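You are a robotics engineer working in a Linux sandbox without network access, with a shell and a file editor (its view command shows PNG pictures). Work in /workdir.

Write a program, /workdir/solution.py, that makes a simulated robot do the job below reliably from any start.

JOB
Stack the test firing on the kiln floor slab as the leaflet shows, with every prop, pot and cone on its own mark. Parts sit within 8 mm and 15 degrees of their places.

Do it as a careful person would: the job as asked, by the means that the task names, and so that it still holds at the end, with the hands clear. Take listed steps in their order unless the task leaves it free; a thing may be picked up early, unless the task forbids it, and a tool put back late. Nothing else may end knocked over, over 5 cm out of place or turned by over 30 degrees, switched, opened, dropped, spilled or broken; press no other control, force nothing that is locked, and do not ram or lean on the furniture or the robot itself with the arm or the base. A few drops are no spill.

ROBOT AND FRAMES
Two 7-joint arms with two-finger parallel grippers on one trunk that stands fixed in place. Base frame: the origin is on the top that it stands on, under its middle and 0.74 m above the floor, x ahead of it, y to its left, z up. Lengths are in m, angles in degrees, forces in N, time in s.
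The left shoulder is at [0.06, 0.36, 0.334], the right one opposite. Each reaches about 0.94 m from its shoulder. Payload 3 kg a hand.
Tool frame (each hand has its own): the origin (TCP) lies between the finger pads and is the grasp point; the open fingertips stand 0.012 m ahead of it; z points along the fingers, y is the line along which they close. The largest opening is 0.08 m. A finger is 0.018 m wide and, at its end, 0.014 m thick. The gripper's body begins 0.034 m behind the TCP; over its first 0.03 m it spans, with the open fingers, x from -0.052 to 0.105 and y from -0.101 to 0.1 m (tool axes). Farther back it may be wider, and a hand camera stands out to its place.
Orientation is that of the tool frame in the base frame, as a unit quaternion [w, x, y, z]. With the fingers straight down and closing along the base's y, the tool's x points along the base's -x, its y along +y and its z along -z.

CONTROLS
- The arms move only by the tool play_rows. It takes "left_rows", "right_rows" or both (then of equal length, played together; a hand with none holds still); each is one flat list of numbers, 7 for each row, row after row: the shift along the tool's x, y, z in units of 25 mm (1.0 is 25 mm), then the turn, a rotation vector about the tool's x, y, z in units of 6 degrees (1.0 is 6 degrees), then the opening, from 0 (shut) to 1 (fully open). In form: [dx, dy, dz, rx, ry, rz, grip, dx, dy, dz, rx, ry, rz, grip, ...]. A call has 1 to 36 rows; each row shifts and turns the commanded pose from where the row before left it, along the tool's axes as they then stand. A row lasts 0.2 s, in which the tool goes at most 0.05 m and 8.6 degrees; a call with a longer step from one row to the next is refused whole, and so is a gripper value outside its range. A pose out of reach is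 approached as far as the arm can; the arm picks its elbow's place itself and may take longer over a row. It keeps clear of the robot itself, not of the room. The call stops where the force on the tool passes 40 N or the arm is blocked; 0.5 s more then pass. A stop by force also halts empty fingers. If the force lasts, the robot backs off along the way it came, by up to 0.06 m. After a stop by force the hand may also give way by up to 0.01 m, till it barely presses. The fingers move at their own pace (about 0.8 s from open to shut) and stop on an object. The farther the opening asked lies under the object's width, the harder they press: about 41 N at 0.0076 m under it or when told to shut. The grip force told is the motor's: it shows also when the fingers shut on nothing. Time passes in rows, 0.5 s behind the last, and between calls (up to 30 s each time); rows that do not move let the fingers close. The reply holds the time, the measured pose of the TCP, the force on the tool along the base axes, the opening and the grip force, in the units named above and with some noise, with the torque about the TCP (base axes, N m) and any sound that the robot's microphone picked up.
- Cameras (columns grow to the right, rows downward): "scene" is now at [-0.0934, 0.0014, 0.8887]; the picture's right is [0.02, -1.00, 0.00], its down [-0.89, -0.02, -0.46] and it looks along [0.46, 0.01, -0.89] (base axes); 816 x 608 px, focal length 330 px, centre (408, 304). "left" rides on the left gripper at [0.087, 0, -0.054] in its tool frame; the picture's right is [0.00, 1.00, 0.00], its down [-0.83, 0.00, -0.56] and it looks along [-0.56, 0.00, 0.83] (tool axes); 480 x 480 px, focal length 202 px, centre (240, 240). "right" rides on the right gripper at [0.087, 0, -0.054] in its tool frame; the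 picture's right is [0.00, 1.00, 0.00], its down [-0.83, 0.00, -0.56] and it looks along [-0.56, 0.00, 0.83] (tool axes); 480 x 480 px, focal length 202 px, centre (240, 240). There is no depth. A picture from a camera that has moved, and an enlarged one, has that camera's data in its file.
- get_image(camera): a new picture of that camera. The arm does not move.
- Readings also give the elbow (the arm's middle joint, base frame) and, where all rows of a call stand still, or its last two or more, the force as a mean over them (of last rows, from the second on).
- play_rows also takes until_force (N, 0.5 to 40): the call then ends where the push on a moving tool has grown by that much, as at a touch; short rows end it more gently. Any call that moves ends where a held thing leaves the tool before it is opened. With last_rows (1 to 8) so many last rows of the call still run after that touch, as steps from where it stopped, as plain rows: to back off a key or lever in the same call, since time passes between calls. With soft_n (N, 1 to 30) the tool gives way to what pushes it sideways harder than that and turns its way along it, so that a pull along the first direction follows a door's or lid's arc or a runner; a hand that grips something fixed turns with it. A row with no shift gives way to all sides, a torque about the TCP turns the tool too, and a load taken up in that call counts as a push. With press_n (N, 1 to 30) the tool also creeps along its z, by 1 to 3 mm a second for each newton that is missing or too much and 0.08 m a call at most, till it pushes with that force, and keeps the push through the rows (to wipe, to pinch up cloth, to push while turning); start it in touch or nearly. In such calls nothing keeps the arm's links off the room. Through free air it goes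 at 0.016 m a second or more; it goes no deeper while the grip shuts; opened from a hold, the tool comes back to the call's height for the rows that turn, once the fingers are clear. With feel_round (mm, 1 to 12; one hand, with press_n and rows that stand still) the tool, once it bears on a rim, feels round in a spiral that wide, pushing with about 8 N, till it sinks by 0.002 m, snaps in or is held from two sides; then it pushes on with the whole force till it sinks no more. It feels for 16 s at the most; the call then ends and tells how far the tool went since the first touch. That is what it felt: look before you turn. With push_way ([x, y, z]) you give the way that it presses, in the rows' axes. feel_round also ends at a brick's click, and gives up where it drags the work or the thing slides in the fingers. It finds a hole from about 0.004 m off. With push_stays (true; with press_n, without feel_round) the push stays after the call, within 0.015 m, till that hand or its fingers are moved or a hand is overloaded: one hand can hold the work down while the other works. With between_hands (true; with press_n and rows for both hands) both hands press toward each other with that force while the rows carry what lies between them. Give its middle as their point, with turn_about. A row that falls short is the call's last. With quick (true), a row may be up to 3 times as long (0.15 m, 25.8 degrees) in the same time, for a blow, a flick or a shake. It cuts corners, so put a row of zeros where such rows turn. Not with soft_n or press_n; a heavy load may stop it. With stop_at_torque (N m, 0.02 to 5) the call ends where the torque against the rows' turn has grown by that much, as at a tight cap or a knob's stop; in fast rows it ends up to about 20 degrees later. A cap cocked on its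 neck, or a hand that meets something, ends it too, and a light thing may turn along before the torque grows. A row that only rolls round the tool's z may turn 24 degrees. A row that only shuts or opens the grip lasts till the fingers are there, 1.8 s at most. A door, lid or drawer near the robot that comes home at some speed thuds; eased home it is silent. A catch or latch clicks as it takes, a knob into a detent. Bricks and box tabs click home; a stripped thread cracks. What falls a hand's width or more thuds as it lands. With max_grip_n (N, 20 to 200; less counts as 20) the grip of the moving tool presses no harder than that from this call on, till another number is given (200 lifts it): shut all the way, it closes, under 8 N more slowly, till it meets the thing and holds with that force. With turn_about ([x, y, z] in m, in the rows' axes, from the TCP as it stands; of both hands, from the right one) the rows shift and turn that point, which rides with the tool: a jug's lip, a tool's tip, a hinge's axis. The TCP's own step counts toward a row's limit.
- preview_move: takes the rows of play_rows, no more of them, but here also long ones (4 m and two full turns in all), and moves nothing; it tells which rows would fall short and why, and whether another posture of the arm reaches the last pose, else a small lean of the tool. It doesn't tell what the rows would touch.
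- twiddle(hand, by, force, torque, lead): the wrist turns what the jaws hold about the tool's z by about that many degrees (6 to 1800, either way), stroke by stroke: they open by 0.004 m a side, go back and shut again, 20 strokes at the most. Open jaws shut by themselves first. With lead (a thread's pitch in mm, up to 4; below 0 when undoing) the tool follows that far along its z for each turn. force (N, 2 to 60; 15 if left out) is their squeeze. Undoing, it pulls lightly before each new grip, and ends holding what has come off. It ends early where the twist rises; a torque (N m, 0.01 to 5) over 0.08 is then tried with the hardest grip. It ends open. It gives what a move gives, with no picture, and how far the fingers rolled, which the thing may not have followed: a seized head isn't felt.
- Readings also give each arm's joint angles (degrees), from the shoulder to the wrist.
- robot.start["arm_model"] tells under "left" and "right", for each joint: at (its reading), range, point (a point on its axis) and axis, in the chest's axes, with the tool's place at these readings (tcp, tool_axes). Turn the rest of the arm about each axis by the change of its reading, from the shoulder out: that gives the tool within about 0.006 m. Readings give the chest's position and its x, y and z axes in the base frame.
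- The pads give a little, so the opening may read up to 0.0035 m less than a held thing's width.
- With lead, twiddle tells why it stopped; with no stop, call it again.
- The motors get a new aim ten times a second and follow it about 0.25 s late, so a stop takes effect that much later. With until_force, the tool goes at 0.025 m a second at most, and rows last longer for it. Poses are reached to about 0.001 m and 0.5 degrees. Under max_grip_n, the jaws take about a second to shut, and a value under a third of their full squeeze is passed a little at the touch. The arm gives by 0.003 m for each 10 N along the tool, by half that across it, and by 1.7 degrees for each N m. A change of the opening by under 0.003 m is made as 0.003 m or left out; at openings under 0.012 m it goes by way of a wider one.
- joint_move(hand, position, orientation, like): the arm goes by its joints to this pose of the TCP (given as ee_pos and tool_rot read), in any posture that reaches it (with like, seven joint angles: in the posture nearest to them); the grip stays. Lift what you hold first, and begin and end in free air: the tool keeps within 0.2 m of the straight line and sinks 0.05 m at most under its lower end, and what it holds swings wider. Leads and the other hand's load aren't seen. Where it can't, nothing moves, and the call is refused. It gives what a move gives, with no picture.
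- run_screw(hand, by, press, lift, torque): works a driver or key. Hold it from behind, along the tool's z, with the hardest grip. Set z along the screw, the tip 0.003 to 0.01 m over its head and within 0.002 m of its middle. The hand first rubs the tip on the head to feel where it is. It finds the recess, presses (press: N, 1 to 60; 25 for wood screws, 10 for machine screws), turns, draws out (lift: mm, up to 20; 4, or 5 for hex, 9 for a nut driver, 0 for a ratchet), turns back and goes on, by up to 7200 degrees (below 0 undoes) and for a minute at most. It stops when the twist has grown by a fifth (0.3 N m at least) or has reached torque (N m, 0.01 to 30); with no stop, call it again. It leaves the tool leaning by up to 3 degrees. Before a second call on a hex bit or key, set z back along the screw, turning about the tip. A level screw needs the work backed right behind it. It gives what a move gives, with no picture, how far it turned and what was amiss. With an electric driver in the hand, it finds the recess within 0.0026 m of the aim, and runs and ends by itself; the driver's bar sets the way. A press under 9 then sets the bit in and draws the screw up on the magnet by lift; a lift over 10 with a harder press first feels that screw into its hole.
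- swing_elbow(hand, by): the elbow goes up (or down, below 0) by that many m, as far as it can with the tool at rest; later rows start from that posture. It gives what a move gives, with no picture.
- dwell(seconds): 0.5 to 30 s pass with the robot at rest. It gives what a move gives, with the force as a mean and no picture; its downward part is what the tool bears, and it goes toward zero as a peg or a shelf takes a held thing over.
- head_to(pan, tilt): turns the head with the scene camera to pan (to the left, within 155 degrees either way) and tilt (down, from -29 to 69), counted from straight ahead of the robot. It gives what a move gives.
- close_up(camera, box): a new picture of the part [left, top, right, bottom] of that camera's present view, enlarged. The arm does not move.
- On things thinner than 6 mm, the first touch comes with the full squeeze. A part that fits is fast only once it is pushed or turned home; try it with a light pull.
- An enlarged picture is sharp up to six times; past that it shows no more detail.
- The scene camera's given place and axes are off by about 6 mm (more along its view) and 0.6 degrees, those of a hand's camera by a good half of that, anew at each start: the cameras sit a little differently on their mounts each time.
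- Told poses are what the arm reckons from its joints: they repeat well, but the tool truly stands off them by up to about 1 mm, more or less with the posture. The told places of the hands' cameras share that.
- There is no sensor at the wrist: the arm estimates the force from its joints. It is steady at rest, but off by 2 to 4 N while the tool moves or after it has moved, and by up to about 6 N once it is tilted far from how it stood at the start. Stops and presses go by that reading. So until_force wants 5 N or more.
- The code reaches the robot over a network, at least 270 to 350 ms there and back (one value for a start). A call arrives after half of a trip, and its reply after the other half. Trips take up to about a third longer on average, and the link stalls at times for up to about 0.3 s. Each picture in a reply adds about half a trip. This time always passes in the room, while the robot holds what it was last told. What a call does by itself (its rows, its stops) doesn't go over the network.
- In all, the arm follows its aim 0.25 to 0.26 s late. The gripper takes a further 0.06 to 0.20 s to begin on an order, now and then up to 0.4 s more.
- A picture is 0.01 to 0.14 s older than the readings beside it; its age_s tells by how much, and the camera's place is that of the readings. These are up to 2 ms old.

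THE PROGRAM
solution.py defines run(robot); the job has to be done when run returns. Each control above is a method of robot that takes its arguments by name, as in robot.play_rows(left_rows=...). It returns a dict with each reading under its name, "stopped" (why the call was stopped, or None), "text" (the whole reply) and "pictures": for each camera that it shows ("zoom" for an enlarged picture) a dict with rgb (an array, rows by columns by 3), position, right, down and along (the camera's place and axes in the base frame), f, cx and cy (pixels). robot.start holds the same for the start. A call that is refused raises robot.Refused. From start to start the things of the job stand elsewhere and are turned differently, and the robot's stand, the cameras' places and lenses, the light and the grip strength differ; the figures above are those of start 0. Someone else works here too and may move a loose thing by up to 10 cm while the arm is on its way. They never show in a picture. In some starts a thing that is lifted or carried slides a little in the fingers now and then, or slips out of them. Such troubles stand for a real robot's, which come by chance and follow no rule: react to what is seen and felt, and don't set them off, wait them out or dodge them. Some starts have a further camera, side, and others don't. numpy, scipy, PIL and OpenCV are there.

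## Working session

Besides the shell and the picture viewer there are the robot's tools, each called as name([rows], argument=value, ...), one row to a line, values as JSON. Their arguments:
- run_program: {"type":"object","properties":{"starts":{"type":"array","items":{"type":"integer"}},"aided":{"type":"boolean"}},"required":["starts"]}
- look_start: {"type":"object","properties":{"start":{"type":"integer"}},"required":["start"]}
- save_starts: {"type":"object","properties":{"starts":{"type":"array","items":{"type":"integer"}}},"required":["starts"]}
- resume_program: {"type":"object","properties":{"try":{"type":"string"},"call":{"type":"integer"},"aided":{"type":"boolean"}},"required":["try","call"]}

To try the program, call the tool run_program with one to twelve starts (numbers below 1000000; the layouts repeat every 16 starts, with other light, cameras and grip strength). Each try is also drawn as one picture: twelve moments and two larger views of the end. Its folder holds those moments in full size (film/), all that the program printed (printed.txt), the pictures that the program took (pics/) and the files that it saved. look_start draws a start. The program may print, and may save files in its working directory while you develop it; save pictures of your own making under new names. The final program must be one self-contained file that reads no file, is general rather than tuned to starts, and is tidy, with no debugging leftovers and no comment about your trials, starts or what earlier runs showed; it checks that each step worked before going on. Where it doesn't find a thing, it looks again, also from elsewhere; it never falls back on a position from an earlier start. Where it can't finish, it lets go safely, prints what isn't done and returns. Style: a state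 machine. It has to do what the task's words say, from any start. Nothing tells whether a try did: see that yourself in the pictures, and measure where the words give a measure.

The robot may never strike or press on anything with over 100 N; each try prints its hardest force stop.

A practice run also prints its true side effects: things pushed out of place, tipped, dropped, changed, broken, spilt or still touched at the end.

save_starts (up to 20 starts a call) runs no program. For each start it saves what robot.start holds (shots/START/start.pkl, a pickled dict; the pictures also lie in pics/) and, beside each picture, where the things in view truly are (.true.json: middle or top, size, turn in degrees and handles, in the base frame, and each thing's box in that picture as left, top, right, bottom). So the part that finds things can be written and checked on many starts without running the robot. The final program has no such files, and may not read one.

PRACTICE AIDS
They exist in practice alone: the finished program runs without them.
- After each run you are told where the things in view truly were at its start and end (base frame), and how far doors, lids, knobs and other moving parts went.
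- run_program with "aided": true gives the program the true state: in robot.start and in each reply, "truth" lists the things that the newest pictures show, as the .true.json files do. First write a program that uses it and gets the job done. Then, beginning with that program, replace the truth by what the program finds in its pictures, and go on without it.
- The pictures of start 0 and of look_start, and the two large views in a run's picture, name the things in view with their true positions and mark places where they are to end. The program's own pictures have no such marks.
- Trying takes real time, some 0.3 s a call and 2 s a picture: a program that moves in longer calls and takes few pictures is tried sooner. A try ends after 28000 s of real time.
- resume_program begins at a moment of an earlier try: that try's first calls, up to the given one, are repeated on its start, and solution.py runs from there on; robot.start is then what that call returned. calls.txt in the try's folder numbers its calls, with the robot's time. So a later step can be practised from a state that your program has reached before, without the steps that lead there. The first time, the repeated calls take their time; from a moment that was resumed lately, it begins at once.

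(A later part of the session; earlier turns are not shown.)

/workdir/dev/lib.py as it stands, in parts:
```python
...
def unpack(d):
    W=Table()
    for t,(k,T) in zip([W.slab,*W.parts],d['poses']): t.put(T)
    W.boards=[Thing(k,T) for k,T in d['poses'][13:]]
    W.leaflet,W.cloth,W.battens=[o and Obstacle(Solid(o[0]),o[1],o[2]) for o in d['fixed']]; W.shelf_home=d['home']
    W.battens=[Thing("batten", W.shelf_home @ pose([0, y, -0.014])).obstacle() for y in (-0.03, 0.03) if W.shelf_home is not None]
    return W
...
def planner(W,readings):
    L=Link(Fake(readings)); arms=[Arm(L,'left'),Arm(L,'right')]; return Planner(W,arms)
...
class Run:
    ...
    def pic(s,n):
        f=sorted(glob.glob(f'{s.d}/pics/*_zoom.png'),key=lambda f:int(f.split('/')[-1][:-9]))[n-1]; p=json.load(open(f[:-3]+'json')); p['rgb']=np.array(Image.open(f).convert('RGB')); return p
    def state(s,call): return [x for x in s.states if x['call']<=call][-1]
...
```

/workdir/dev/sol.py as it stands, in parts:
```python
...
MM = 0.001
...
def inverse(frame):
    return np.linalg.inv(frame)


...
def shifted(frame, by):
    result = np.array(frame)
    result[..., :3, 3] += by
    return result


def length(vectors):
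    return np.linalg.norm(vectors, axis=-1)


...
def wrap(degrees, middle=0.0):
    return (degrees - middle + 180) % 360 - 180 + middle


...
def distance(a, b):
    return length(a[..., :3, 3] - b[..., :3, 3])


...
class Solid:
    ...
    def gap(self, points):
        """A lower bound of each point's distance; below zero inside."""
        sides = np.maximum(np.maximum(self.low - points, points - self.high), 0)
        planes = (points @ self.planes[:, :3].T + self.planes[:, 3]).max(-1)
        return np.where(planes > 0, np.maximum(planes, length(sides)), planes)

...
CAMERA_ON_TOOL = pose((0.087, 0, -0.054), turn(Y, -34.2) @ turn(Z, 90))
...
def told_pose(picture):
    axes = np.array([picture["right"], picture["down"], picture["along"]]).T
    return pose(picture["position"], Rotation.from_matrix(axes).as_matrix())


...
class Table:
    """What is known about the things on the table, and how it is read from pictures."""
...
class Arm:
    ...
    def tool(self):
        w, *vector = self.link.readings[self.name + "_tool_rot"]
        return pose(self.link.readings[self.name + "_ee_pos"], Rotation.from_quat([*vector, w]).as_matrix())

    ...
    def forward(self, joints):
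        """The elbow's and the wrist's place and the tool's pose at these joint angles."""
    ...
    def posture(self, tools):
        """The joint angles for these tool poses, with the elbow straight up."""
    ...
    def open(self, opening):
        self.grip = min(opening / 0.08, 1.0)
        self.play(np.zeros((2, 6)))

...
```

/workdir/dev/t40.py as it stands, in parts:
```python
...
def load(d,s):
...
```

run_program(starts=[8052,9604,9621,9639,9657,9677,9684])

```text
start 8052: the program ran to its end; ended at 790 s after 461 calls; force stops 0; side effects: none; picture: runs/030_start8052/film.png
truly, at the start (base frame, m): kiln floor slab middle [0.455, -0.014, 0.009], turned 82.0 degrees; kiln prop middle [0.678, -0.223, 0.03], turned -99.0 degrees; kiln prop middle [0.632, -0.12, 0.03], turned -37.0 degrees; kiln prop middle [0.689, -0.16, 0.03], turned 85.0 degrees; round kiln shelf middle [0.466, -0.252, 0.033], turned 90.0 degrees; green bud vase middle [0.586, 0.402, 0.016], turned 7.0 degrees; blue test beaker middle [0.645, -0.061, 0.02], turned -74.0 degrees; red thumb pot middle [0.344, 0.303, 0.016], turned 84.0 degrees; yellow brush jar middle [0.443, 0.233, 0.03], turned -72.0 degrees; cone holder middle [0.616, 0.06, 0.008], turned -150.0 degrees; pink firing cone middle [0.625, 0.251, 0.037], turned 94.0 degrees; white firing cone middle [0.621, 0.306, 0.037], turned 94.0 degrees; teal firing cone middle [0.629, 0.196, 0.037], turned 94.0 degrees; test ware board middle [0.526, 0.244, 0.005], turned 94.0 degrees; kiln furniture board middle [0.508, -0.252, 0.015], turned 90.0 degrees
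truly, at the end (base frame, m): kiln floor slab middle [0.455, -0.014, 0.009], turned 82.0 degrees; kiln prop middle [0.476, -0.067, 0.048], turned -84.0 degrees; kiln prop middle [0.4, -0.006, 0.048], turned -142.0 degrees; kiln prop middle [0.49, 0.029, 0.048], turned 85.0 degrees; round kiln shelf middle [0.453, -0.013, 0.082], turned 82.0 degrees; green bud vase middle [0.422, -0.057, 0.042], turned -111.0 degrees; blue test beaker middle [0.436, 0.037, 0.038], turned -179.0 degrees; red thumb pot middle [0.421, -0.05, 0.105], turned 116.0 degrees; yellow brush jar middle [0.433, 0.032, 0.107], turned 34.0 degrees; cone holder middle [0.499, -0.022, 0.094], turned 81.0 degrees; pink firing cone middle [0.495, -0.051, 0.119], turned 65.0 degrees; white firing cone middle [0.499, -0.023, 0.119], turned 124.0 degrees; teal firing cone middle [0.504, 0.008, 0.119], turned -40.0 degrees
Setback: the green vase is not seen in the hand
Setback: the green vase is not seen in the hand
The test firing is stacked.

start 9604: the program ran to its end; ended at 797 s after 473 calls; force stops 0; side effects: none; picture: runs/030_start9604/film.png
truly, at the start (base frame, m): kiln floor slab middle [0.455, -0.014, 0.009], turned 82.0 degrees; kiln prop middle [0.678, -0.223, 0.03], turned -99.0 degrees; kiln prop middle [0.632, -0.12, 0.03], turned -37.0 degrees; kiln prop middle [0.689, -0.16, 0.03], turned 85.0 degrees; round kiln shelf middle [0.466, -0.252, 0.033], turned 90.0 degrees; green bud vase middle [0.586, 0.402, 0.016], turned 7.0 degrees; blue test beaker middle [0.645, -0.061, 0.02], turned -74.0 degrees; red thumb pot middle [0.344, 0.303, 0.016], turned 84.0 degrees; yellow brush jar middle [0.443, 0.233, 0.03], turned -72.0 degrees; cone holder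 middle [0.616, 0.06, 0.008], turned -150.0 degrees; pink firing cone middle [0.625, 0.251, 0.037], turned 94.0 degrees; white firing cone middle [0.621, 0.306, 0.037], turned 94.0 degrees; teal firing cone middle [0.629, 0.196, 0.037], turned 94.0 degrees; kiln furniture board middle [0.508, -0.252, 0.015], turned 90.0 degrees; test ware board middle [0.526, 0.244, 0.005], turned 94.0 degrees
truly, at the end (base frame, m): kiln floor slab middle [0.455, -0.014, 0.009], turned 82.0 degrees; kiln prop middle [0.476, -0.066, 0.048], turned -100.0 degrees; kiln prop middle [0.401, -0.005, 0.048], turned -172.0 degrees; kiln prop middle [0.49, 0.029, 0.048], turned 85.0 degrees; round kiln shelf middle [0.457, -0.014, 0.082], turned 81.0 degrees; green bud vase middle [0.422, -0.056, 0.042], turned -143.0 degrees; blue test beaker middle [0.436, 0.036, 0.038], turned 76.0 degrees; red thumb pot middle [0.427, -0.051, 0.105], turned 174.0 degrees; yellow brush jar middle [0.437, 0.031, 0.107], turned 168.0 degrees; cone holder middle [0.501, -0.021, 0.094], turned 82.0 degrees; pink firing cone middle [0.497, -0.051, 0.119], turned 79.0 degrees; white firing cone middle [0.502, -0.021, 0.119], turned 109.0 degrees; teal firing cone middle [0.505, 0.009, 0.119], turned -41.0 degrees
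Setback: stopped in row 3 (left hand): the held thing left the tool; the commanded pose is now the measured one
Setback: stopped (right hand): the arm was blocked (upper arm on something outside); the commanded pose is now the measured one
The test firing is stacked.

start 9621: the program ran to its end; ended at 629 s after 367 calls; force stops 0; side effects: none; picture: runs/030_start9621/film.png
truly, at the start (base frame, m): kiln floor slab middle [0.468, 0.001, 0.009], turned 79.0 degrees; kiln prop middle [0.671, -0.255, 0.03], turned 170.0 degrees; kiln prop middle [0.631, 0.078, 0.03], turned -90.0 degrees; kiln prop middle [0.653, -0.025, 0.03], turned -84.0 degrees; round kiln shelf middle [0.45, -0.249, 0.033], turned 92.0 degrees; green bud vase middle [0.435, 0.152, 0.033], turned -65.0 degrees; blue test beaker middle [0.657, -0.086, 0.02], turned 91.0 degrees; red thumb pot middle [0.343, 0.356, 0.019], turned -58.0 degrees; yellow brush jar middle [0.694, 0.133, 0.015], turned 89.0 degrees; cone holder middle [0.538, 0.181, 0.017], turned -99.0 degrees; pink firing cone middle [0.611, 0.234, 0.037], turned 89.0 degrees; white firing cone middle [0.612, 0.289, 0.037], turned 89.0 degrees; teal firing cone middle [0.61, 0.179, 0.037], turned 89.0 degrees; test ware board middle [0.511, 0.237, 0.005], turned 89.0 degrees; kiln furniture board middle [0.492, -0.248, 0.015], turned 92.0 degrees; yellow painting shirt middle [0.261, 0.48, 0.033], its own corners (two of the hem, then the upper outer ends) [[0.345, 0.489, 0.002], [0.275, 0.476, 0.001], [0.216, 0.578, 0.001], [0.321, 0.406, 0.001]], the middle of its top edge [0.174, 0.506, 0.002], 21% lying open
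truly, at the end (base frame, m): kiln floor slab middle [0.468, 0.001, 0.009], turned 79.0 degrees; kiln prop middle [0.487, -0.051, 0.048], turned 20.0 degrees; kiln prop middle [0.413, 0.011, 0.048], turned -166.0 degrees; kiln prop middle [0.506, 0.044, 0.048], turned 6.0 degrees; round kiln shelf middle [0.47, 0.002, 0.082], turned 79.0 degrees; green bud vase middle [0.433, -0.039, 0.042], turned 25.0 degrees; blue test beaker middle [0.45, 0.052, 0.038], turned 92.0 degrees; red thumb pot middle [0.436, -0.035, 0.105], turned 166.0 degrees; yellow brush jar middle [0.453, 0.047, 0.107], turned -144.0 degrees; cone holder middle [0.515, -0.008, 0.094], turned 79.0 degrees; pink firing cone middle [0.509, -0.038, 0.119], turned 59.0 degrees; white firing cone middle [0.515, -0.008, 0.119], turned 73.0 degrees; teal firing cone middle [0.52, 0.021, 0.119], turned -91.0 degrees
The test firing is stacked.

start 9639: the program ran to its end; ended at 760 s after 409 calls; force stops 0; side effects: none; picture: runs/030_start9639/film.png
truly, at the start (base frame, m): kiln floor slab middle [0.45, 0.008, 0.009], turned 96.0 degrees; kiln prop middle [0.563, -0.217, 0.039], turned -71.0 degrees; kiln prop middle [0.613, -0.416, 0.03], turned -36.0 degrees; kiln prop middle [0.671, -0.272, 0.03], turned -55.0 degrees; round kiln shelf middle [0.45, -0.23, 0.033], turned 92.0 degrees; green bud vase middle [0.675, 0.286, 0.024], turned 95.0 degrees; blue test beaker middle [0.413, 0.405, 0.02], turned -132.0 degrees; red thumb pot middle [0.671, 0.177, 0.016], turned -92.0 degrees; yellow brush jar middle [0.308, 0.302, 0.015], turned -75.0 degrees; cone holder middle [0.454, 0.281, 0.017], turned -152.0 degrees; pink firing cone middle [0.59, 0.243, 0.037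], turned 90.0 degrees; white firing cone middle [0.59, 0.298, 0.037], turned 90.0 degrees; teal firing cone middle [0.59, 0.188, 0.037], turned 90.0 degrees; test ware board middle [0.49, 0.243, 0.005], turned 90.0 degrees; kiln furniture board middle [0.492, -0.228, 0.015], turned 92.0 degrees; yellow painting shirt middle [0.261, 0.48, 0.033], its own corners (two of the hem, then the upper outer ends) [[0.345, 0.489, 0.002], [0.275, 0.476, 0.001], [0.216, 0.578, 0.001], [0.321, 0.406, 0.001]], the middle of its top edge [0.174, 0.506, 0.002], 21% lying open
truly, at the end (base frame, m): kiln floor slab middle [0.45, 0.008, 0.009], turned 96.0 degrees; kiln prop middle [0.394, 0.003, 0.048], turned 154.0 degrees; kiln prop middle [0.482, -0.037, 0.048], turned -21.0 degrees; kiln prop middle [0.472, 0.059, 0.048], turned -55.0 degrees; round kiln shelf middle [0.451, 0.009, 0.082], turned 96.0 degrees; green bud vase middle [0.428, -0.042, 0.042], turned 170.0 degrees; blue test beaker middle [0.417, 0.052, 0.038], turned 152.0 degrees; red thumb pot middle [0.429, -0.036, 0.105], turned 180.0 degrees; yellow brush jar middle [0.421, 0.047, 0.107], turned -176.0 degrees; cone holder middle [0.495, 0.014, 0.094], turned 96.0 degrees; pink firing cone middle [0.499, -0.017, 0.119], turned 59.0 degrees; white firing cone middle [0.496, 0.014, 0.119], turned 59.0 degrees; teal firing cone middle [0.492, 0.043, 0.119], turned 165.0 degrees
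The test firing is stacked.

start 9657: the program ran to its end; ended at 700 s after 394 calls; force stops 0; side effects: none; picture: runs/030_start9657/film.png
truly, at the start (base frame, m): kiln floor slab middle [0.455, 0.025, 0.009], turned 98.0 degrees; kiln prop middle [0.595, -0.381, 0.03], turned -49.0 degrees; kiln prop middle [0.669, -0.413, 0.03], turned 22.0 degrees; kiln prop middle [0.612, -0.229, 0.039], turned -83.0 degrees; round kiln shelf middle [0.458, -0.24, 0.033], turned 90.0 degrees; green bud vase middle [0.591, 0.401, 0.016], turned 2.0 degrees; blue test beaker middle [0.463, 0.257, 0.029], turned -149.0 degrees; red thumb pot middle [0.609, -0.008, 0.019], turned 125.0 degrees; yellow brush jar middle [0.699, 0.193, 0.015], turned 82.0 degrees; cone holder middle [0.661, 0.304, 0.014], turned 104.0 degrees; pink firing cone middle [0.616, 0.249, 0.037], turned 91.0 degrees; white firing cone middle [0.615, 0.304, 0.037], turned 91.0 degrees; teal firing cone middle [0.616, 0.194, 0.037], turned 91.0 degrees; test ware board middle [0.516, 0.248, 0.005], turned 91.0 degrees; kiln furniture board middle [0.5, -0.24, 0.015], turned 90.0 degrees; yellow painting shirt middle [0.261, 0.48, 0.033], its own corners (two of the hem, then the upper outer ends) [[0.345, 0.49, 0.002], [0.275, 0.476, 0.001], [0.216, 0.578, 0.001], [0.321, 0.406, 0.001]], the middle of its top edge [0.174, 0.506, 0.002], 21% lying open
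truly, at the end (base frame, m): kiln floor slab middle [0.455, 0.025, 0.009], turned 98.0 degrees; kiln prop middle [0.475, 0.076, 0.048], turned -48.0 degrees; kiln prop middle [0.489, -0.019, 0.048], turned 82.0 degrees; kiln prop middle [0.4, 0.016, 0.048], turned 172.0 degrees; round kiln shelf middle [0.455, 0.026, 0.082], turned 98.0 degrees; green bud vase middle [0.435, -0.025, 0.042], turned 4.0 degrees; blue test beaker middle [0.422, 0.068, 0.038], turned 91.0 degrees; red thumb pot middle [0.435, -0.019, 0.105], turned 125.0 degrees; yellow brush jar middle [0.424, 0.064, 0.107], turned -90.0 degrees; cone holder middle [0.5, 0.032, 0.094], turned 97.0 degrees; pink firing cone middle [0.504, 0.003, 0.119], turned 45.0 degrees; white firing cone middle [0.5, 0.032, 0.119], turned -28.0 degrees; teal firing cone middle [0.497, 0.062, 0.119], turned 152.0 degrees
The test firing is stacked.

start 9677: the program ran to its end; ended at 685 s after 383 calls; force stops 0; side effects: none; picture: runs/030_start9677/film.png
truly, at the start (base frame, m): kiln floor slab middle [0.467, -0.003, 0.009], turned 94.0 degrees; kiln prop middle [0.463, -0.386, 0.03], turned 34.0 degrees; kiln prop middle [0.664, 0.11, 0.03], turned -177.0 degrees; kiln prop middle [0.64, -0.2, 0.039], turned -150.0 degrees; round kiln shelf middle [0.474, -0.224, 0.033], turned 89.0 degrees; green bud vase middle [0.316, 0.269, 0.016], turned 84.0 degrees; blue test beaker middle [0.687, 0.201, 0.02], turned -51.0 degrees; red thumb pot middle [0.611, -0.081, 0.019], turned -110.0 degrees; yellow brush jar middle [0.514, 0.389, 0.021], turned 24.0 degrees; cone holder middle [0.449, 0.231, 0.017], turned -30.0 degrees; pink firing cone middle [0.6, 0.24, 0.037], turned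 90.0 degrees; white firing cone middle [0.6, 0.295, 0.037], turned 90.0 degrees; teal firing cone middle [0.6, 0.185, 0.037], turned 90.0 degrees; test ware board middle [0.5, 0.24, 0.005], turned 90.0 degrees; kiln furniture board middle [0.516, -0.225, 0.015], turned 89.0 degrees; yellow painting shirt middle [0.261, 0.48, 0.033], its own corners (two of the hem, then the upper outer ends) [[0.345, 0.49, 0.002], [0.275, 0.476, 0.001], [0.216, 0.578, 0.001], [0.321, 0.406, 0.001]], the middle of its top edge [0.174, 0.506, 0.002], 21% lying open
truly, at the end (base frame, m): kiln floor slab middle [0.467, -0.003, 0.009], turned 94.0 degrees; kiln prop middle [0.499, -0.05, 0.048], turned 34.0 degrees; kiln prop middle [0.412, -0.006, 0.048], turned 124.0 degrees; kiln prop middle [0.492, 0.046, 0.048], turned -150.0 degrees; round kiln shelf middle [0.468, -0.003, 0.082], turned 94.0 degrees; green bud vase middle [0.444, -0.051, 0.042], turned -176.0 degrees; blue test beaker middle [0.438, 0.043, 0.038], turned -156.0 degrees; red thumb pot middle [0.445, -0.047, 0.105], turned -110.0 degrees; yellow brush jar middle [0.439, 0.037, 0.107], turned -81.0 degrees; cone holder middle [0.514, 0.0, 0.094], turned 95.0 degrees; pink firing cone middle [0.517, -0.03, 0.119], turned 60.0 degrees; white firing cone middle [0.514, 0.0, 0.119], turned 60.0 degrees; teal firing cone middle [0.512, 0.03, 0.119], turned 165.0 degrees
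The test firing is stacked.

start 9684: the program ran to its end; ended at 739 s after 407 calls; force stops 0; side effects: none; picture: runs/030_start9684/film.png
truly, at the start (base frame, m): kiln floor slab middle [0.455, -0.014, 0.009], turned 82.0 degrees; kiln prop middle [0.678, -0.223, 0.03], turned -99.0 degrees; kiln prop middle [0.632, -0.12, 0.03], turned -37.0 degrees; kiln prop middle [0.689, -0.16, 0.03], turned 85.0 degrees; round kiln shelf middle [0.466, -0.252, 0.033], turned 90.0 degrees; green bud vase middle [0.586, 0.402, 0.016], turned 7.0 degrees; blue test beaker middle [0.645, -0.061, 0.02], turned -74.0 degrees; red thumb pot middle [0.344, 0.303, 0.016], turned 84.0 degrees; yellow brush jar middle [0.443, 0.233, 0.03], turned -72.0 degrees; cone holder middle [0.616, 0.06, 0.008], turned -150.0 degrees; pink firing cone middle [0.625, 0.251, 0.037], turned 94.0 degrees; white firing cone middle [0.621, 0.306, 0.037], turned 94.0 degrees; teal firing cone middle [0.629, 0.196, 0.037], turned 94.0 degrees; kiln furniture board middle [0.508, -0.252, 0.015], turned 90.0 degrees; test ware board middle [0.526, 0.244, 0.005], turned 94.0 degrees
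truly, at the end (base frame, m): kiln floor slab middle [0.455, -0.014, 0.009], turned 82.0 degrees; kiln prop middle [0.476, -0.066, 0.048], turned -85.0 degrees; kiln prop middle [0.4, -0.007, 0.048], turned -172.0 degrees; kiln prop middle [0.49, 0.029, 0.048], turned 85.0 degrees; round kiln shelf middle [0.457, -0.014, 0.082], turned 81.0 degrees; green bud vase middle [0.421, -0.057, 0.042], turned -149.0 degrees; blue test beaker middle [0.436, 0.036, 0.038], turned 1.0 degrees; red thumb pot middle [0.425, -0.051, 0.105], turned 147.0 degrees; yellow brush jar middle [0.438, 0.031, 0.107], turned -161.0 degrees; cone holder middle [0.503, -0.021, 0.094], turned 80.0 degrees; pink firing cone middle [0.498, -0.051, 0.119], turned 64.0 degrees; white firing cone middle [0.503, -0.021, 0.119], turned 49.0 degrees; teal firing cone middle [0.508, 0.008, 0.119], turned 63.0 degrees
The test firing is stacked.
```

```bash
cd /workdir && n=$(grep -n "arm was blocked" runs/030_start9604/log.txt | head -1 | cut -d: -f1); sed -n "$((n-22)),$((n+10))p" runs/030_start9604/log.txt | cut -c1-260; echo; grep -n "green\|SETBACK" runs/030_start8052/log.txt | head -24 | cut -c1-170; grep -l "blocked" runs/*/log.txt runs/*/printed.txt
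```

```text
604 c367 p146 == SET_DOWN
604 c368 p147 follow yellow <(435.0 31.4 149.7 yaw-120 tilt0.3) e0.89 c1.00 s0.84>  0.06 [-0.0 -0.2 -0.1] 
604 c369 p148 realign shelf <(456.8 -15.3 80.2 yaw-9 tilt0.8) e0.66 c0.92 s0.55> [2.4 -1.3 0.0] 
608 c371 p149 follow yellow <(437.5 31.4 110.4 yaw-120 tilt0.1) e0.91 c1.00 s0.84>  0.05 [-0.0 0.2 0.6] 
610 c372 p149 glide stopped in row 5 (right hand): the force on the tool changed by as much as was asked; the commanded pose now lies on the row's line, as far along as the tool got [-0.2 -0.4 2.2]
610 c372 p149 down [-0.2 -0.4 2.5] [0.4 -0.8 -0.5]
614 c374 p149 == CHECK
614 c376 p151 track yellow <(438.1 29.7 105.2 yaw-120 tilt0.0) e0.84 c1.00 s1.00> [0.2 -0.8 0.3] 
614 c376 p151 review pink <(496.0 -50.5 118.8 yaw-15 tilt12.1@-52) e0.83 c0.76 s0.80> 2.92 was 
614 c377 p152 track pink <(496.5 -51.3 119.4 yaw-16 tilt0.0) e0.91 c0.87 s0.75> [-2.0 0.7 -0.0] 
614 c377 p152 == CHOOSE
614 c377 p152 transfer <right red cost 2.5 pitch 15 at [-4.0 -0.0 13.0] open 48 goal (548.4 275.0 26.4 yaw30 tilt81.0@30) spot>
614 c377 p152 == APPROACH
624 c378 p152 route right 0.18 0.00
628 c382 p154 track red <(344.6 302.9 15.3 yaw180 tilt80.7@180) e0.82 c0.93 s1.00> [1.3 -2.7 1.0] 
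628 c382 p154 seek red 0.64 (344.4 302.9 15.6 yaw180 tilt80.7@180) 
628 c382 p154 == GRASP
635 c384 p154 width 37.80 38.36
637 c386 p155 follow red <(344.6 302.6 61.3 yaw-180 tilt80.9@-180) e0.92 c1.00 s0.97>  0.02 [-0.0 -0.1 0.4] 
637 c386 p155 == CARRY
637 c386 p155 delivery <right red cost 2.6 pitch 15 at [-4.0 -0.0 13.0] open 48 goal (548.4 275.0 26.4 yaw30 tilt81.0@30) spot>
637 c386 p155 route right 0.07 0.00
641 c387 p155 swing stopped (right hand): the arm was blocked (upper arm on something outside); the commanded pose is now the measured one [52.9 61.0 0.0 64.4 -8.6 41.1 -151.6] [62.1 74.5 0.4 32.2 -3.2 87.8 -10.6]
641 c387 p155 SETBACK stopped (right hand): the arm was blocked (upper arm on something outside); the commanded pose is now the measured one
641 c387 p155 == RECOVER
645 c390 p156 follow red <(422.1 312.3 122.8 yaw-107 tilt81.2@-107) e0.89 c1.00 s0.96>  0.03 [-0.0 0.0 0.4] 
645 c390 p156 == CARRY
645 c390 p156 delivery <right red cost 2.7 pitch 15 at [-4.0 -0.0 13.0] open 48 goal (344.4 302.9 15.6 yaw180 tilt80.7@180) spot>
645 c390 p156 route right 0.15 0.00
652 c393 p156 == SET_DOWN
652 c394 p157 follow red <(343.5 303.0 60.6 yaw-180 tilt80.6@180) e0.91 c1.00 s0.97>  0.01 [0.0 -0.2 -0.1] 
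655 c395 p157 glide None [0.7 -0.3 -1.4]
655 c396 p158 follow red <(345.1 302.8 19.2 yaw180 tilt80.5@179) e0.90 c1.00 s0.97>  0.01 [-0.0 0.3 0.1] 

38:74 c52 p22 seek green 0.78 (587.1 401.5 17.0 yaw99 tilt85.1@98) 
68:137 c74 p31 transfer <left green cost 3.6 pitch -30 at [-4.0 0.0 -4.8] open 44 goal (532.4 295.2 32.5 yaw-82 tilt0.0) spot>
73:153 c81 p33 track green <(589.9 398.8 16.8 yaw99 tilt86.0@97) e0.94 c1.00 s1.00> [2.8 -2.8 -0.2] 
74:153 c81 p33 seek green 0.79 (589.9 398.8 16.8 yaw99 tilt86.0@97) 
78:164 c86 p34 follow green <(592.8 400.3 62.4 yaw97 tilt85.3@97) e0.98 c0.87 s1.00> FREE 0.44 [-2.2 3.2 0.3] 
80:164 c86 p34 delivery <left green cost 4.3 pitch -30 at [-4.0 0.0 -4.8] open 44 goal (532.4 295.2 32.5 yaw-82 tilt0.0) spot>
83:172 c89 p35 follow green <(536.4 293.7 73.6 yaw-82 tilt3.7@170) e0.52 c0.94 s0.94> FREE 0.08 [-2.3 -3.6 -3.9] 
84:172 c89 p35 SETBACK the green vase is not seen in the hand
86:178 c92 p36 follow green <(531.5 295.2 105.7 yaw-82 tilt1.9) e0.46 c0.89 s0.86>  0.05 [0.0 0.5 -17.3] 
87:178 c92 p36 SETBACK the green vase is not seen in the hand
106:237 c130 p54 seek green 0.92 (537.4 296.2 32.5 yaw-0 tilt0.0) 
108:237 c130 p54 transfer <left green cost 0.9 pitch 0 at [-0.0 -0.0 -4.8] open 44 goal (421.5 -57.4 41.5 yaw-45 tilt0.0) MARK>
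111:250 c136 p56 track green <(538.8 294.7 32.5 yaw-0 tilt0.0) e0.92 c1.00 s1.00> [1.5 -1.5 0.0] 
118:260 c141 p58 follow green <(538.5 295.2 77.5 yaw0 tilt0.0) e0.96 c1.00 s0.79>  0.01 [-0.0 0.9 -0.3] 
120:260 c141 p58 delivery <left green cost 1.0 pitch 0 at [-0.0 -0.0 -4.8] open 44 goal (421.5 -57.4 41.5 yaw60 tilt0.0) MARK>
123:267 c145 p59 follow green <(423.3 -60.4 87.1 yaw60 tilt0.1) e0.97 c1.00 s0.79> FREE 0.31 [-0.7 -2.7 0.3] 
125:271 c148 p61 follow green <(424.2 -56.8 46.3 yaw60 tilt0.1) e0.94 c1.00 s0.79>  0.00 [-0.0 -0.4 -0.3] 
128:277 c153 p63 track green <(423.7 -56.9 41.5 yaw60 tilt0.0) e0.91 c1.00 s1.00> [-0.3 -0.1 -0.0] 
197:391 c225 p92 review green <(419.2 -60.5 38.9 yaw61 tilt0.7) e0.84 c1.00 s0.88> 4.41 was 
198:391 c225 p92 track green <(419.2 -60.5 38.9 yaw61 tilt0.7) e0.84 c1.00 s0.88> [-0.7 -3.5 -2.6] 
runs/030_start9604/log.txt
runs/008_start3/printed.txt
runs/008_start35/printed.txt
runs/030_start9604/printed.txt
```

```bash
cd /workdir && cat > dev/t45.py <<'EOF'
from lib import *
R=Run('030_start9604'); s=R.state(386); W=unpack(s); P=planner(W,s['readings']); arm=P.arms[1]
print('start',arm.joints,fmt(arm.tool))
end=np.array([52.9,61.0,0,64.4,-8.6,41.1,-151.6]); stop=np.array([62.1,74.5,0.4,32.2,-3.2,87.8,-10.6])
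s2=R.state(387); print('stop tool',s2['readings']['right_ee_pos'],'elbow',s2['readings']['right_elbow'],s2['readings']['text'][:300])
def show(j,n):
    e,w,T=arm.forward(j); print(n,j.round(0),'elbow',e,'gap',W.leaflet.solid.gap(np.linspace(arm.shoulder,e,9)).min().round(3),W.leaflet.solid.gap(np.linspace(e,w,9)).min().round(3),fmt(T))
show(stop,'stop')
for j in np.linspace(arm.joints,end,7): show(j,'lin')
print(W.leaflet.solid.high)
for r in ('030_start8052','030_start9604','030_start9621'):
  R=Run(r); print(r)
  seen=0
  for l in R.log:
    w=l.split()
    if w[3:5]==['==','CARRY'] and seen<7:
        st=R.state(int(w[1][1:])); p=R.pic(int(w[2][1:])); P=planner(Table(),st['readings']); T=told_pose(p)
        arm=min(P.arms,key=lambda a:distance(a.tool,T))
        if arm.name!='left': continue
        seen+=1; N=arm.tool@CAMERA_ON_TOOL; o=(T-N)[:3,3]
        print('  ',arm.name,'base',o/MM,'tool',o@arm.tool[:3,:3]/MM,'rot base',Rotation.from_matrix(T[:3,:3]@N[:3,:3].T).as_rotvec(degrees=True),'cam',Rotation.from_matrix(N[:3,:3].T@T[:3,:3]).as_rotvec(degrees=True))
EOF
python3 dev/t45.py | cut -c1-330
```

```text
start [63.6 52.9  1.6 75.9 14.4 58.6 56.3] (333.3 302.7 70.0 yaw180 tilt164.9@-180)
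stop tool [0.4187, 0.3009, 0.0862] elbow [0.212, -0.0711, 0.339] t: 641.4
left_ee_pos: [0.5349, 0.4999, 0.42]
left_tool_rot: [-0.173, 0.002, 0.985, -0.001]
left_wrist_force: [2.9, 0.2, -0.9]
left_moment: [0.07, 0.4, -0.12]
left_width: 0.0232
left_grip_force: 0.1
left_joint angles: [-7.7, 0.9, -6.7, 102.0, -4.8, 96.5, -14.3]
left_elbow: [0.1449, 0.3809, 0.6491]
ri
stop [ 62.  74.   0.  32.  -3.  88. -11.] elbow [ 0.21 -0.07  0.34] gap 0.076 0.078 (419.0 300.3 85.3 yaw-107 tilt165.2@-107)
lin [64. 53.  2. 76. 14. 59. 56.] elbow [ 0.19 -0.09  0.46] gap 0.14 0.124 (332.8 303.1 69.9 yaw-180 tilt165.0@-180)
lin [62. 54.  1. 74. 11. 56. 22.] elbow [ 0.2  -0.09  0.45] gap 0.138 0.128 (372.8 302.7 68.4 yaw-145 tilt169.6@172)
lin [ 60.  56.   1.  72.   7.  53. -13.] elbow [ 0.21 -0.09  0.44] gap 0.135 0.137 (412.1 300.9 68.3 yaw-110 tilt173.8@153)
lin [ 58.  57.   1.  70.   3.  50. -48.] elbow [ 0.22 -0.1   0.44] gap 0.132 0.136 (450.5 297.7 69.4 yaw-75 tilt175.8@102)
lin [ 56.  58.   1.  68.  -1.  47. -82.] elbow [ 0.23 -0.1   0.43] gap 0.129 0.144 (487.7 293.3 71.8 yaw-40 tilt173.5@55)
lin [  55.   60.    0.   66.   -5.   44. -117.] elbow [ 0.24 -0.1   0.42] gap 0.123 0.141 (523.5 287.7 75.3 yaw-6 tilt169.4@38)
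lin [  53.   61.    0.   64.   -9.   41. -152.] elbow [ 0.25 -0.11  0.41] gap 0.118 0.143 (557.8 281.0 79.6 yaw30 tilt165.1@30)
[0.34 0.21 0.26]
030_start8052
   left base [ 0.18  0.13 -3.56] tool [1.94 0.18 2.99] rot base [0.05 0.07 0.07] cam [ 0.06  0.04 -0.09]
   left base [-2.19 -0.01 -2.62] tool [ 2.12 -0.57  2.62] rot base [-0.01  0.08  0.07] cam [ 0.08  0.02 -0.08]
   left base [-2.17 -1.4  -3.02] tool [ 2.46 -0.78  3.02] rot base [0.08 0.05 0.05] cam [0.03 0.1  0.01]
   left base [ 0.71  1.6  -2.41] tool [1.61 0.7  2.4 ] rot base [-0.09  0.05  0.14] cam [-0.09  0.04 -0.14]
   left base [-1.17  1.15 -2.77] tool [ 1.64 -0.02  2.77] rot base [-0.09  0.03  0.  ] cam [-0.04 -0.07 -0.05]
   left base [ 1.72  1.22 -2.79] tool [1.93 0.85 2.79] rot base [0.06 0.13 0.05] cam [-0.02 -0.09 -0.12]
   left base [-0.48  1.34 -2.83] tool [1.41 0.27 2.82] rot base [0.05 0.09 0.04] cam [ 0.09 -0.03 -0.07]
030_start9604
   left base [ 0.8  -3.25 -1.41] tool [-2.15  0.42  2.9 ] rot base [-0.15  0.08 -0.08] cam [-0.14 -0.11 -0.05]
   left base [ 2.02 -0.52 -2.36] tool [-1.93 -0.8   2.36] rot base [-0.12  0.01 -0.05] cam [ 0.03 -0.12 -0.02]
   left base [ 2.16 -0.3  -2.47] tool [-2.01 -0.84  2.47] rot base [-0.03 -0.03 -0.05] cam [-0.02 -0.06  0.02]
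   left base [ 0.38 -2.42 -2.22] tool [-2.42  0.4   2.22] rot base [ 0.03  0.01 -0.08] cam [ 0.03 -0.05  0.06]
   left base [ 0.68 -2.54 -2.35] tool [-2.56  0.65  2.34] rot base [ 0.03  0.11 -0.08] cam [ 0.03 -0.14 -0.  ]
   left base [ 1.89 -1.87 -2.9 ] tool [-2.66 -0.02  2.89] rot base [-0.09  0.04 -0.06] cam [-0.04 -0.1  -0.  ]
   left base [-0.13 -2.28 -2.49] tool [-2.03  1.02  2.5 ] rot base [-0.05  0.09 -0.05] cam [-0.09 -0.07  0.01]
030_start9621
   left base [ 0.8  -1.39 -0.84] tool [-1.42  0.75  0.84] rot base [ 0.05  0.03 -0.01] cam [ 0.06 -0.03 -0.01]
   left base [ 0.82 -1.06 -0.54] tool [-1.03  0.97  0.29] rot base [-0.01 -0.01 -0.05] cam [-0.01 -0.01  0.05]
   left base [ 1.    0.11 -0.84] tool [-0.36 -0.95  0.84] rot base [-0.01  0.07  0.01] cam [0.03 0.06 0.03]
   left base [ 0.89 -0.7  -0.73] tool [-0.9   0.67  0.73] rot base [-0.02  0.09  0.02] cam [ 0.   -0.07 -0.07]
   left base [ 0.97 -0.92 -1.13] tool [-1.28  0.39  1.12] rot base [-0.03 -0.02  0.06] cam [-0.04  0.03 -0.05]
   left base [ 0.86 -0.49 -0.66] tool [-0.87 -0.46  0.66] rot base [0.02 0.   0.05] cam [ 0.    0.05 -0.02]
   left base [ 0.57 -0.84 -0.68] tool [0.01 0.94 0.78] rot base [-0.1   0.11  0.03] cam [-0.14  0.01 -0.04]
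```

```bash
cd /workdir && cat > dev/t46.py <<'EOF'
from lib import *
for f in sorted(glob.glob('runs/*/log.txt')):
    L=open(f).read().splitlines()
    for i,l in enumerate(L):
        if ' swing stopped' in l:
            R=Run(f[5:-8]); c=int(l.split()[1][1:]); end,stop=[np.array(x.split(),float) for x in re.findall(r'\[(.*?)\]',l)]
            s=R.state(c-1); name='left' if 'left hand' in l else 'right'; P=planner(Table(),s['readings']); arm=P.arms[name=='right']
            z=float([x for x in L[:i] if ' route ' in x][-1].split()[5]); st=shifted(arm.tool,Z*max(z-arm.tool[2,3],0)); first=arm.joints+wrap(arm.posture(st)-arm.posture(arm.tool))
            t=(stop-first)@(end-first)/((end-first)@(end-first))
            print(f[5:-8],c,s['call'],l.split('hand):')[1][:28],'\n   first',first.round(0),'end',end.round(0),'\n   stop',stop.round(0),'lin',(first+t*(end-first)).round(0),round(t,2),'\n   ',fmt(arm.forward(stop)[2]),fmt(arm.forward(first+t*(end-first))[2]),'chord',((1-t)*st+t*arm.forward(end)[2])[:3,3]/MM)
AB=[]
for r in sorted(glob.glob('runs/01[6-9]_*')+glob.glob('runs/025_*')+glob.glob('runs/030_*')):
  R=Run(r[5:]); fs=sorted(glob.glob(f'{R.d}/pics/*_zoom.json'),key=lambda f:int(f.split('/')[-1][:-10])); D={'left':[],'right':[]}
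  for l in R.log:
    w=l.split()
    if w[3:5] in (['==','CARRY'],['==','CHOOSE']):
        st=R.state(int(w[1][1:])); T=told_pose(json.load(open(fs[int(w[2][1:])-1]))); P=planner(Table(),st['readings'])
        arm=min(P.arms,key=lambda a:distance(a.tool@CAMERA_ON_TOOL,T)); o=(T@inverse(CAMERA_ON_TOOL)-arm.tool)[:3,3]
        if length(o)<.012: D[arm.name].append((np.c_[np.eye(3),arm.tool[:3,:3]],o/MM))
  for k,v in D.items():
    if len(v)<8: continue
    A=np.vstack([a for a,_ in v]); y=np.concatenate([o for _,o in v]); x=np.linalg.solve(A.T@A+np.diag([.04]*3+[.004]*3),A.T@y); AB.append([*x,np.std(y-A@x)])
AB=np.array(AB); print(len(AB),'b,a,res mean',AB.mean(0),'\nstd',AB.std(0),'\nmax',np.abs(AB).max(0))
EOF
python3 dev/t46.py | cut -c1-220
```

```text
015_start2 150 149  the held thing left the too 
   first [ 12.  33.   0. 111.  -0.  36.  12.] end [ 38.  18.   0. 131.  -0.  30.  68.] 
   stop [ 30.  24.  -1. 124.   1.  32.  48.] lin [ 29.  23.   0. 124.  -0.  33.  48.] 0.65 
    (555.5 -85.9 104.3 yaw160 tilt179.9@23) (554.1 -86.5 104.3 yaw161 tilt179.9@-127) chord [ 544.75 -101.99  102.86]
016_start35 84 83  the held thing left the too 
   first [ 25.  39.   1. 102.  -1.  39. -18.] end [ 47.  22.   0. 132.   0.  27. -88.] 
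   stop [ 34.  32.   1. 115.  -1.  33. -48.] lin [ 34.  32.   1. 115.  -1.  34. -48.] 0.43 
    (552.9 11.0 75.9 yaw96 tilt179.9@-117) (554.0 11.8 77.5 yaw96 tilt179.9@152) chord [549.73  28.48  76.19]
018_start2004 337 336  the held thing left the too 
   first [64. 53.  1. 76. 14. 59. 56.] end [  45.   59.    0.   68.   -6.   39. -161.] 
   stop [60. 71.  1. 41. -2. 83. -4.] lin [58. 55.  1. 74.  9. 53. -4.] 0.28 
    (435.8 283.9 68.6 yaw-115 tilt165.3@-115) (423.7 286.5 68.9 yaw-122 tilt172.0@158) chord [417.71 274.52  72.81]
030_start9604 387 386  the arm was blocked (upper  
   first [64. 53.  2. 76. 14. 59. 56.] end [  53.   61.    0.   64.   -9.   41. -152.] 
   stop [ 62.  74.   0.  32.  -3.  88. -11.] lin [ 60.  56.   1.  72.   7.  53. -12.] 0.33 
    (419.0 300.3 85.3 yaw-107 tilt165.2@-107) (410.6 301.0 68.2 yaw-112 tilt173.6@154) chord [406.66 295.6   73.15]
78 b,a,res mean [ 0.    0.02  0.37 -0.38  0.03  0.52  0.16] 
std [0.63 0.66 0.67 0.38 0.09 0.36 0.02] 
max [1.08 1.11 1.39 2.54 0.29 2.4  0.24]
```

```bash
cd /workdir && ls && ls src dev && cat build.sh && wc -l src/*
```

```text
build.sh
dev
pics
runs
shots
solution.py
src
start0
dev:
all0.jpg
all1.jpg
base.py
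cal.pkl
chk.py
colours.pkl
colours2.pkl
cones.pkl
cones.py
e1.py
edit.py
end4065.jpg
ends.jpg
ends.py
fail_013_start3_holder.pkl
fail_013_start4_red.pkl
fail_014_start10_yellow.pkl
fail_014_start15_green.pkl
fail_015_start14_holder.pkl
fail_015_start1_green.pkl
fail_015_start23_yellow.pkl
final_018.py
final_026.py
held.pkl
leaf.pkl
lib.py
m.jpg
m2.jpg
mont.py
o1.txt
o2.txt
obs.pkl
plot.py
s8052.pkl
show.py
slips.jpg
slips.py
sol.py
sol_013.py
sol_014.py
sol_015.py
sol_old.py
t1.py
t10.py
t11.py
t12.py
t13.py
t14.py
t15.py
t16.py
t17.py
t18.py
t19.py
t2.py
t20.py
t21.py
t22.py
t23.py
t24.py
t25.py
t26.py
t27.py
t28.py
t29.py
t3.py
t30.py
t31.py
t32.py
t33.py
t34.py
t35.py
t4.py
t40.py
t41.py
t42.py
t43.py
t44.py
t45.py
t46.py
t5.py
t6.py
t7.py
t8.py
t9.py
table0.pkl
table1.pkl
table10.pkl
table13.pkl
table14.pkl
table4.pkl
table5.pkl
table6.pkl
table7.pkl
table9.pkl

src:
1_shapes.py
2_vision.py
3_table.py
4_arms.py
5_planner.py
6_job.py
7_dev.py
8_drop.py
# sh build.sh -> dev build (with log); sh build.sh final -> without the debug lines
cd /workdir; cat src/[1-7]*.py > dev/sol.py
if [ "$1" = final ]; then cat src/[1-6]*.py | grep -v '#D$' > solution.py; else cp dev/sol.py solution.py; fi
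  346 src/1_shapes.py
  375 src/2_vision.py
  357 src/3_table.py
  218 src/4_arms.py
  250 src/5_planner.py
  312 src/6_job.py
   70 src/7_dev.py
   34 src/8_drop.py
 1962 total
```

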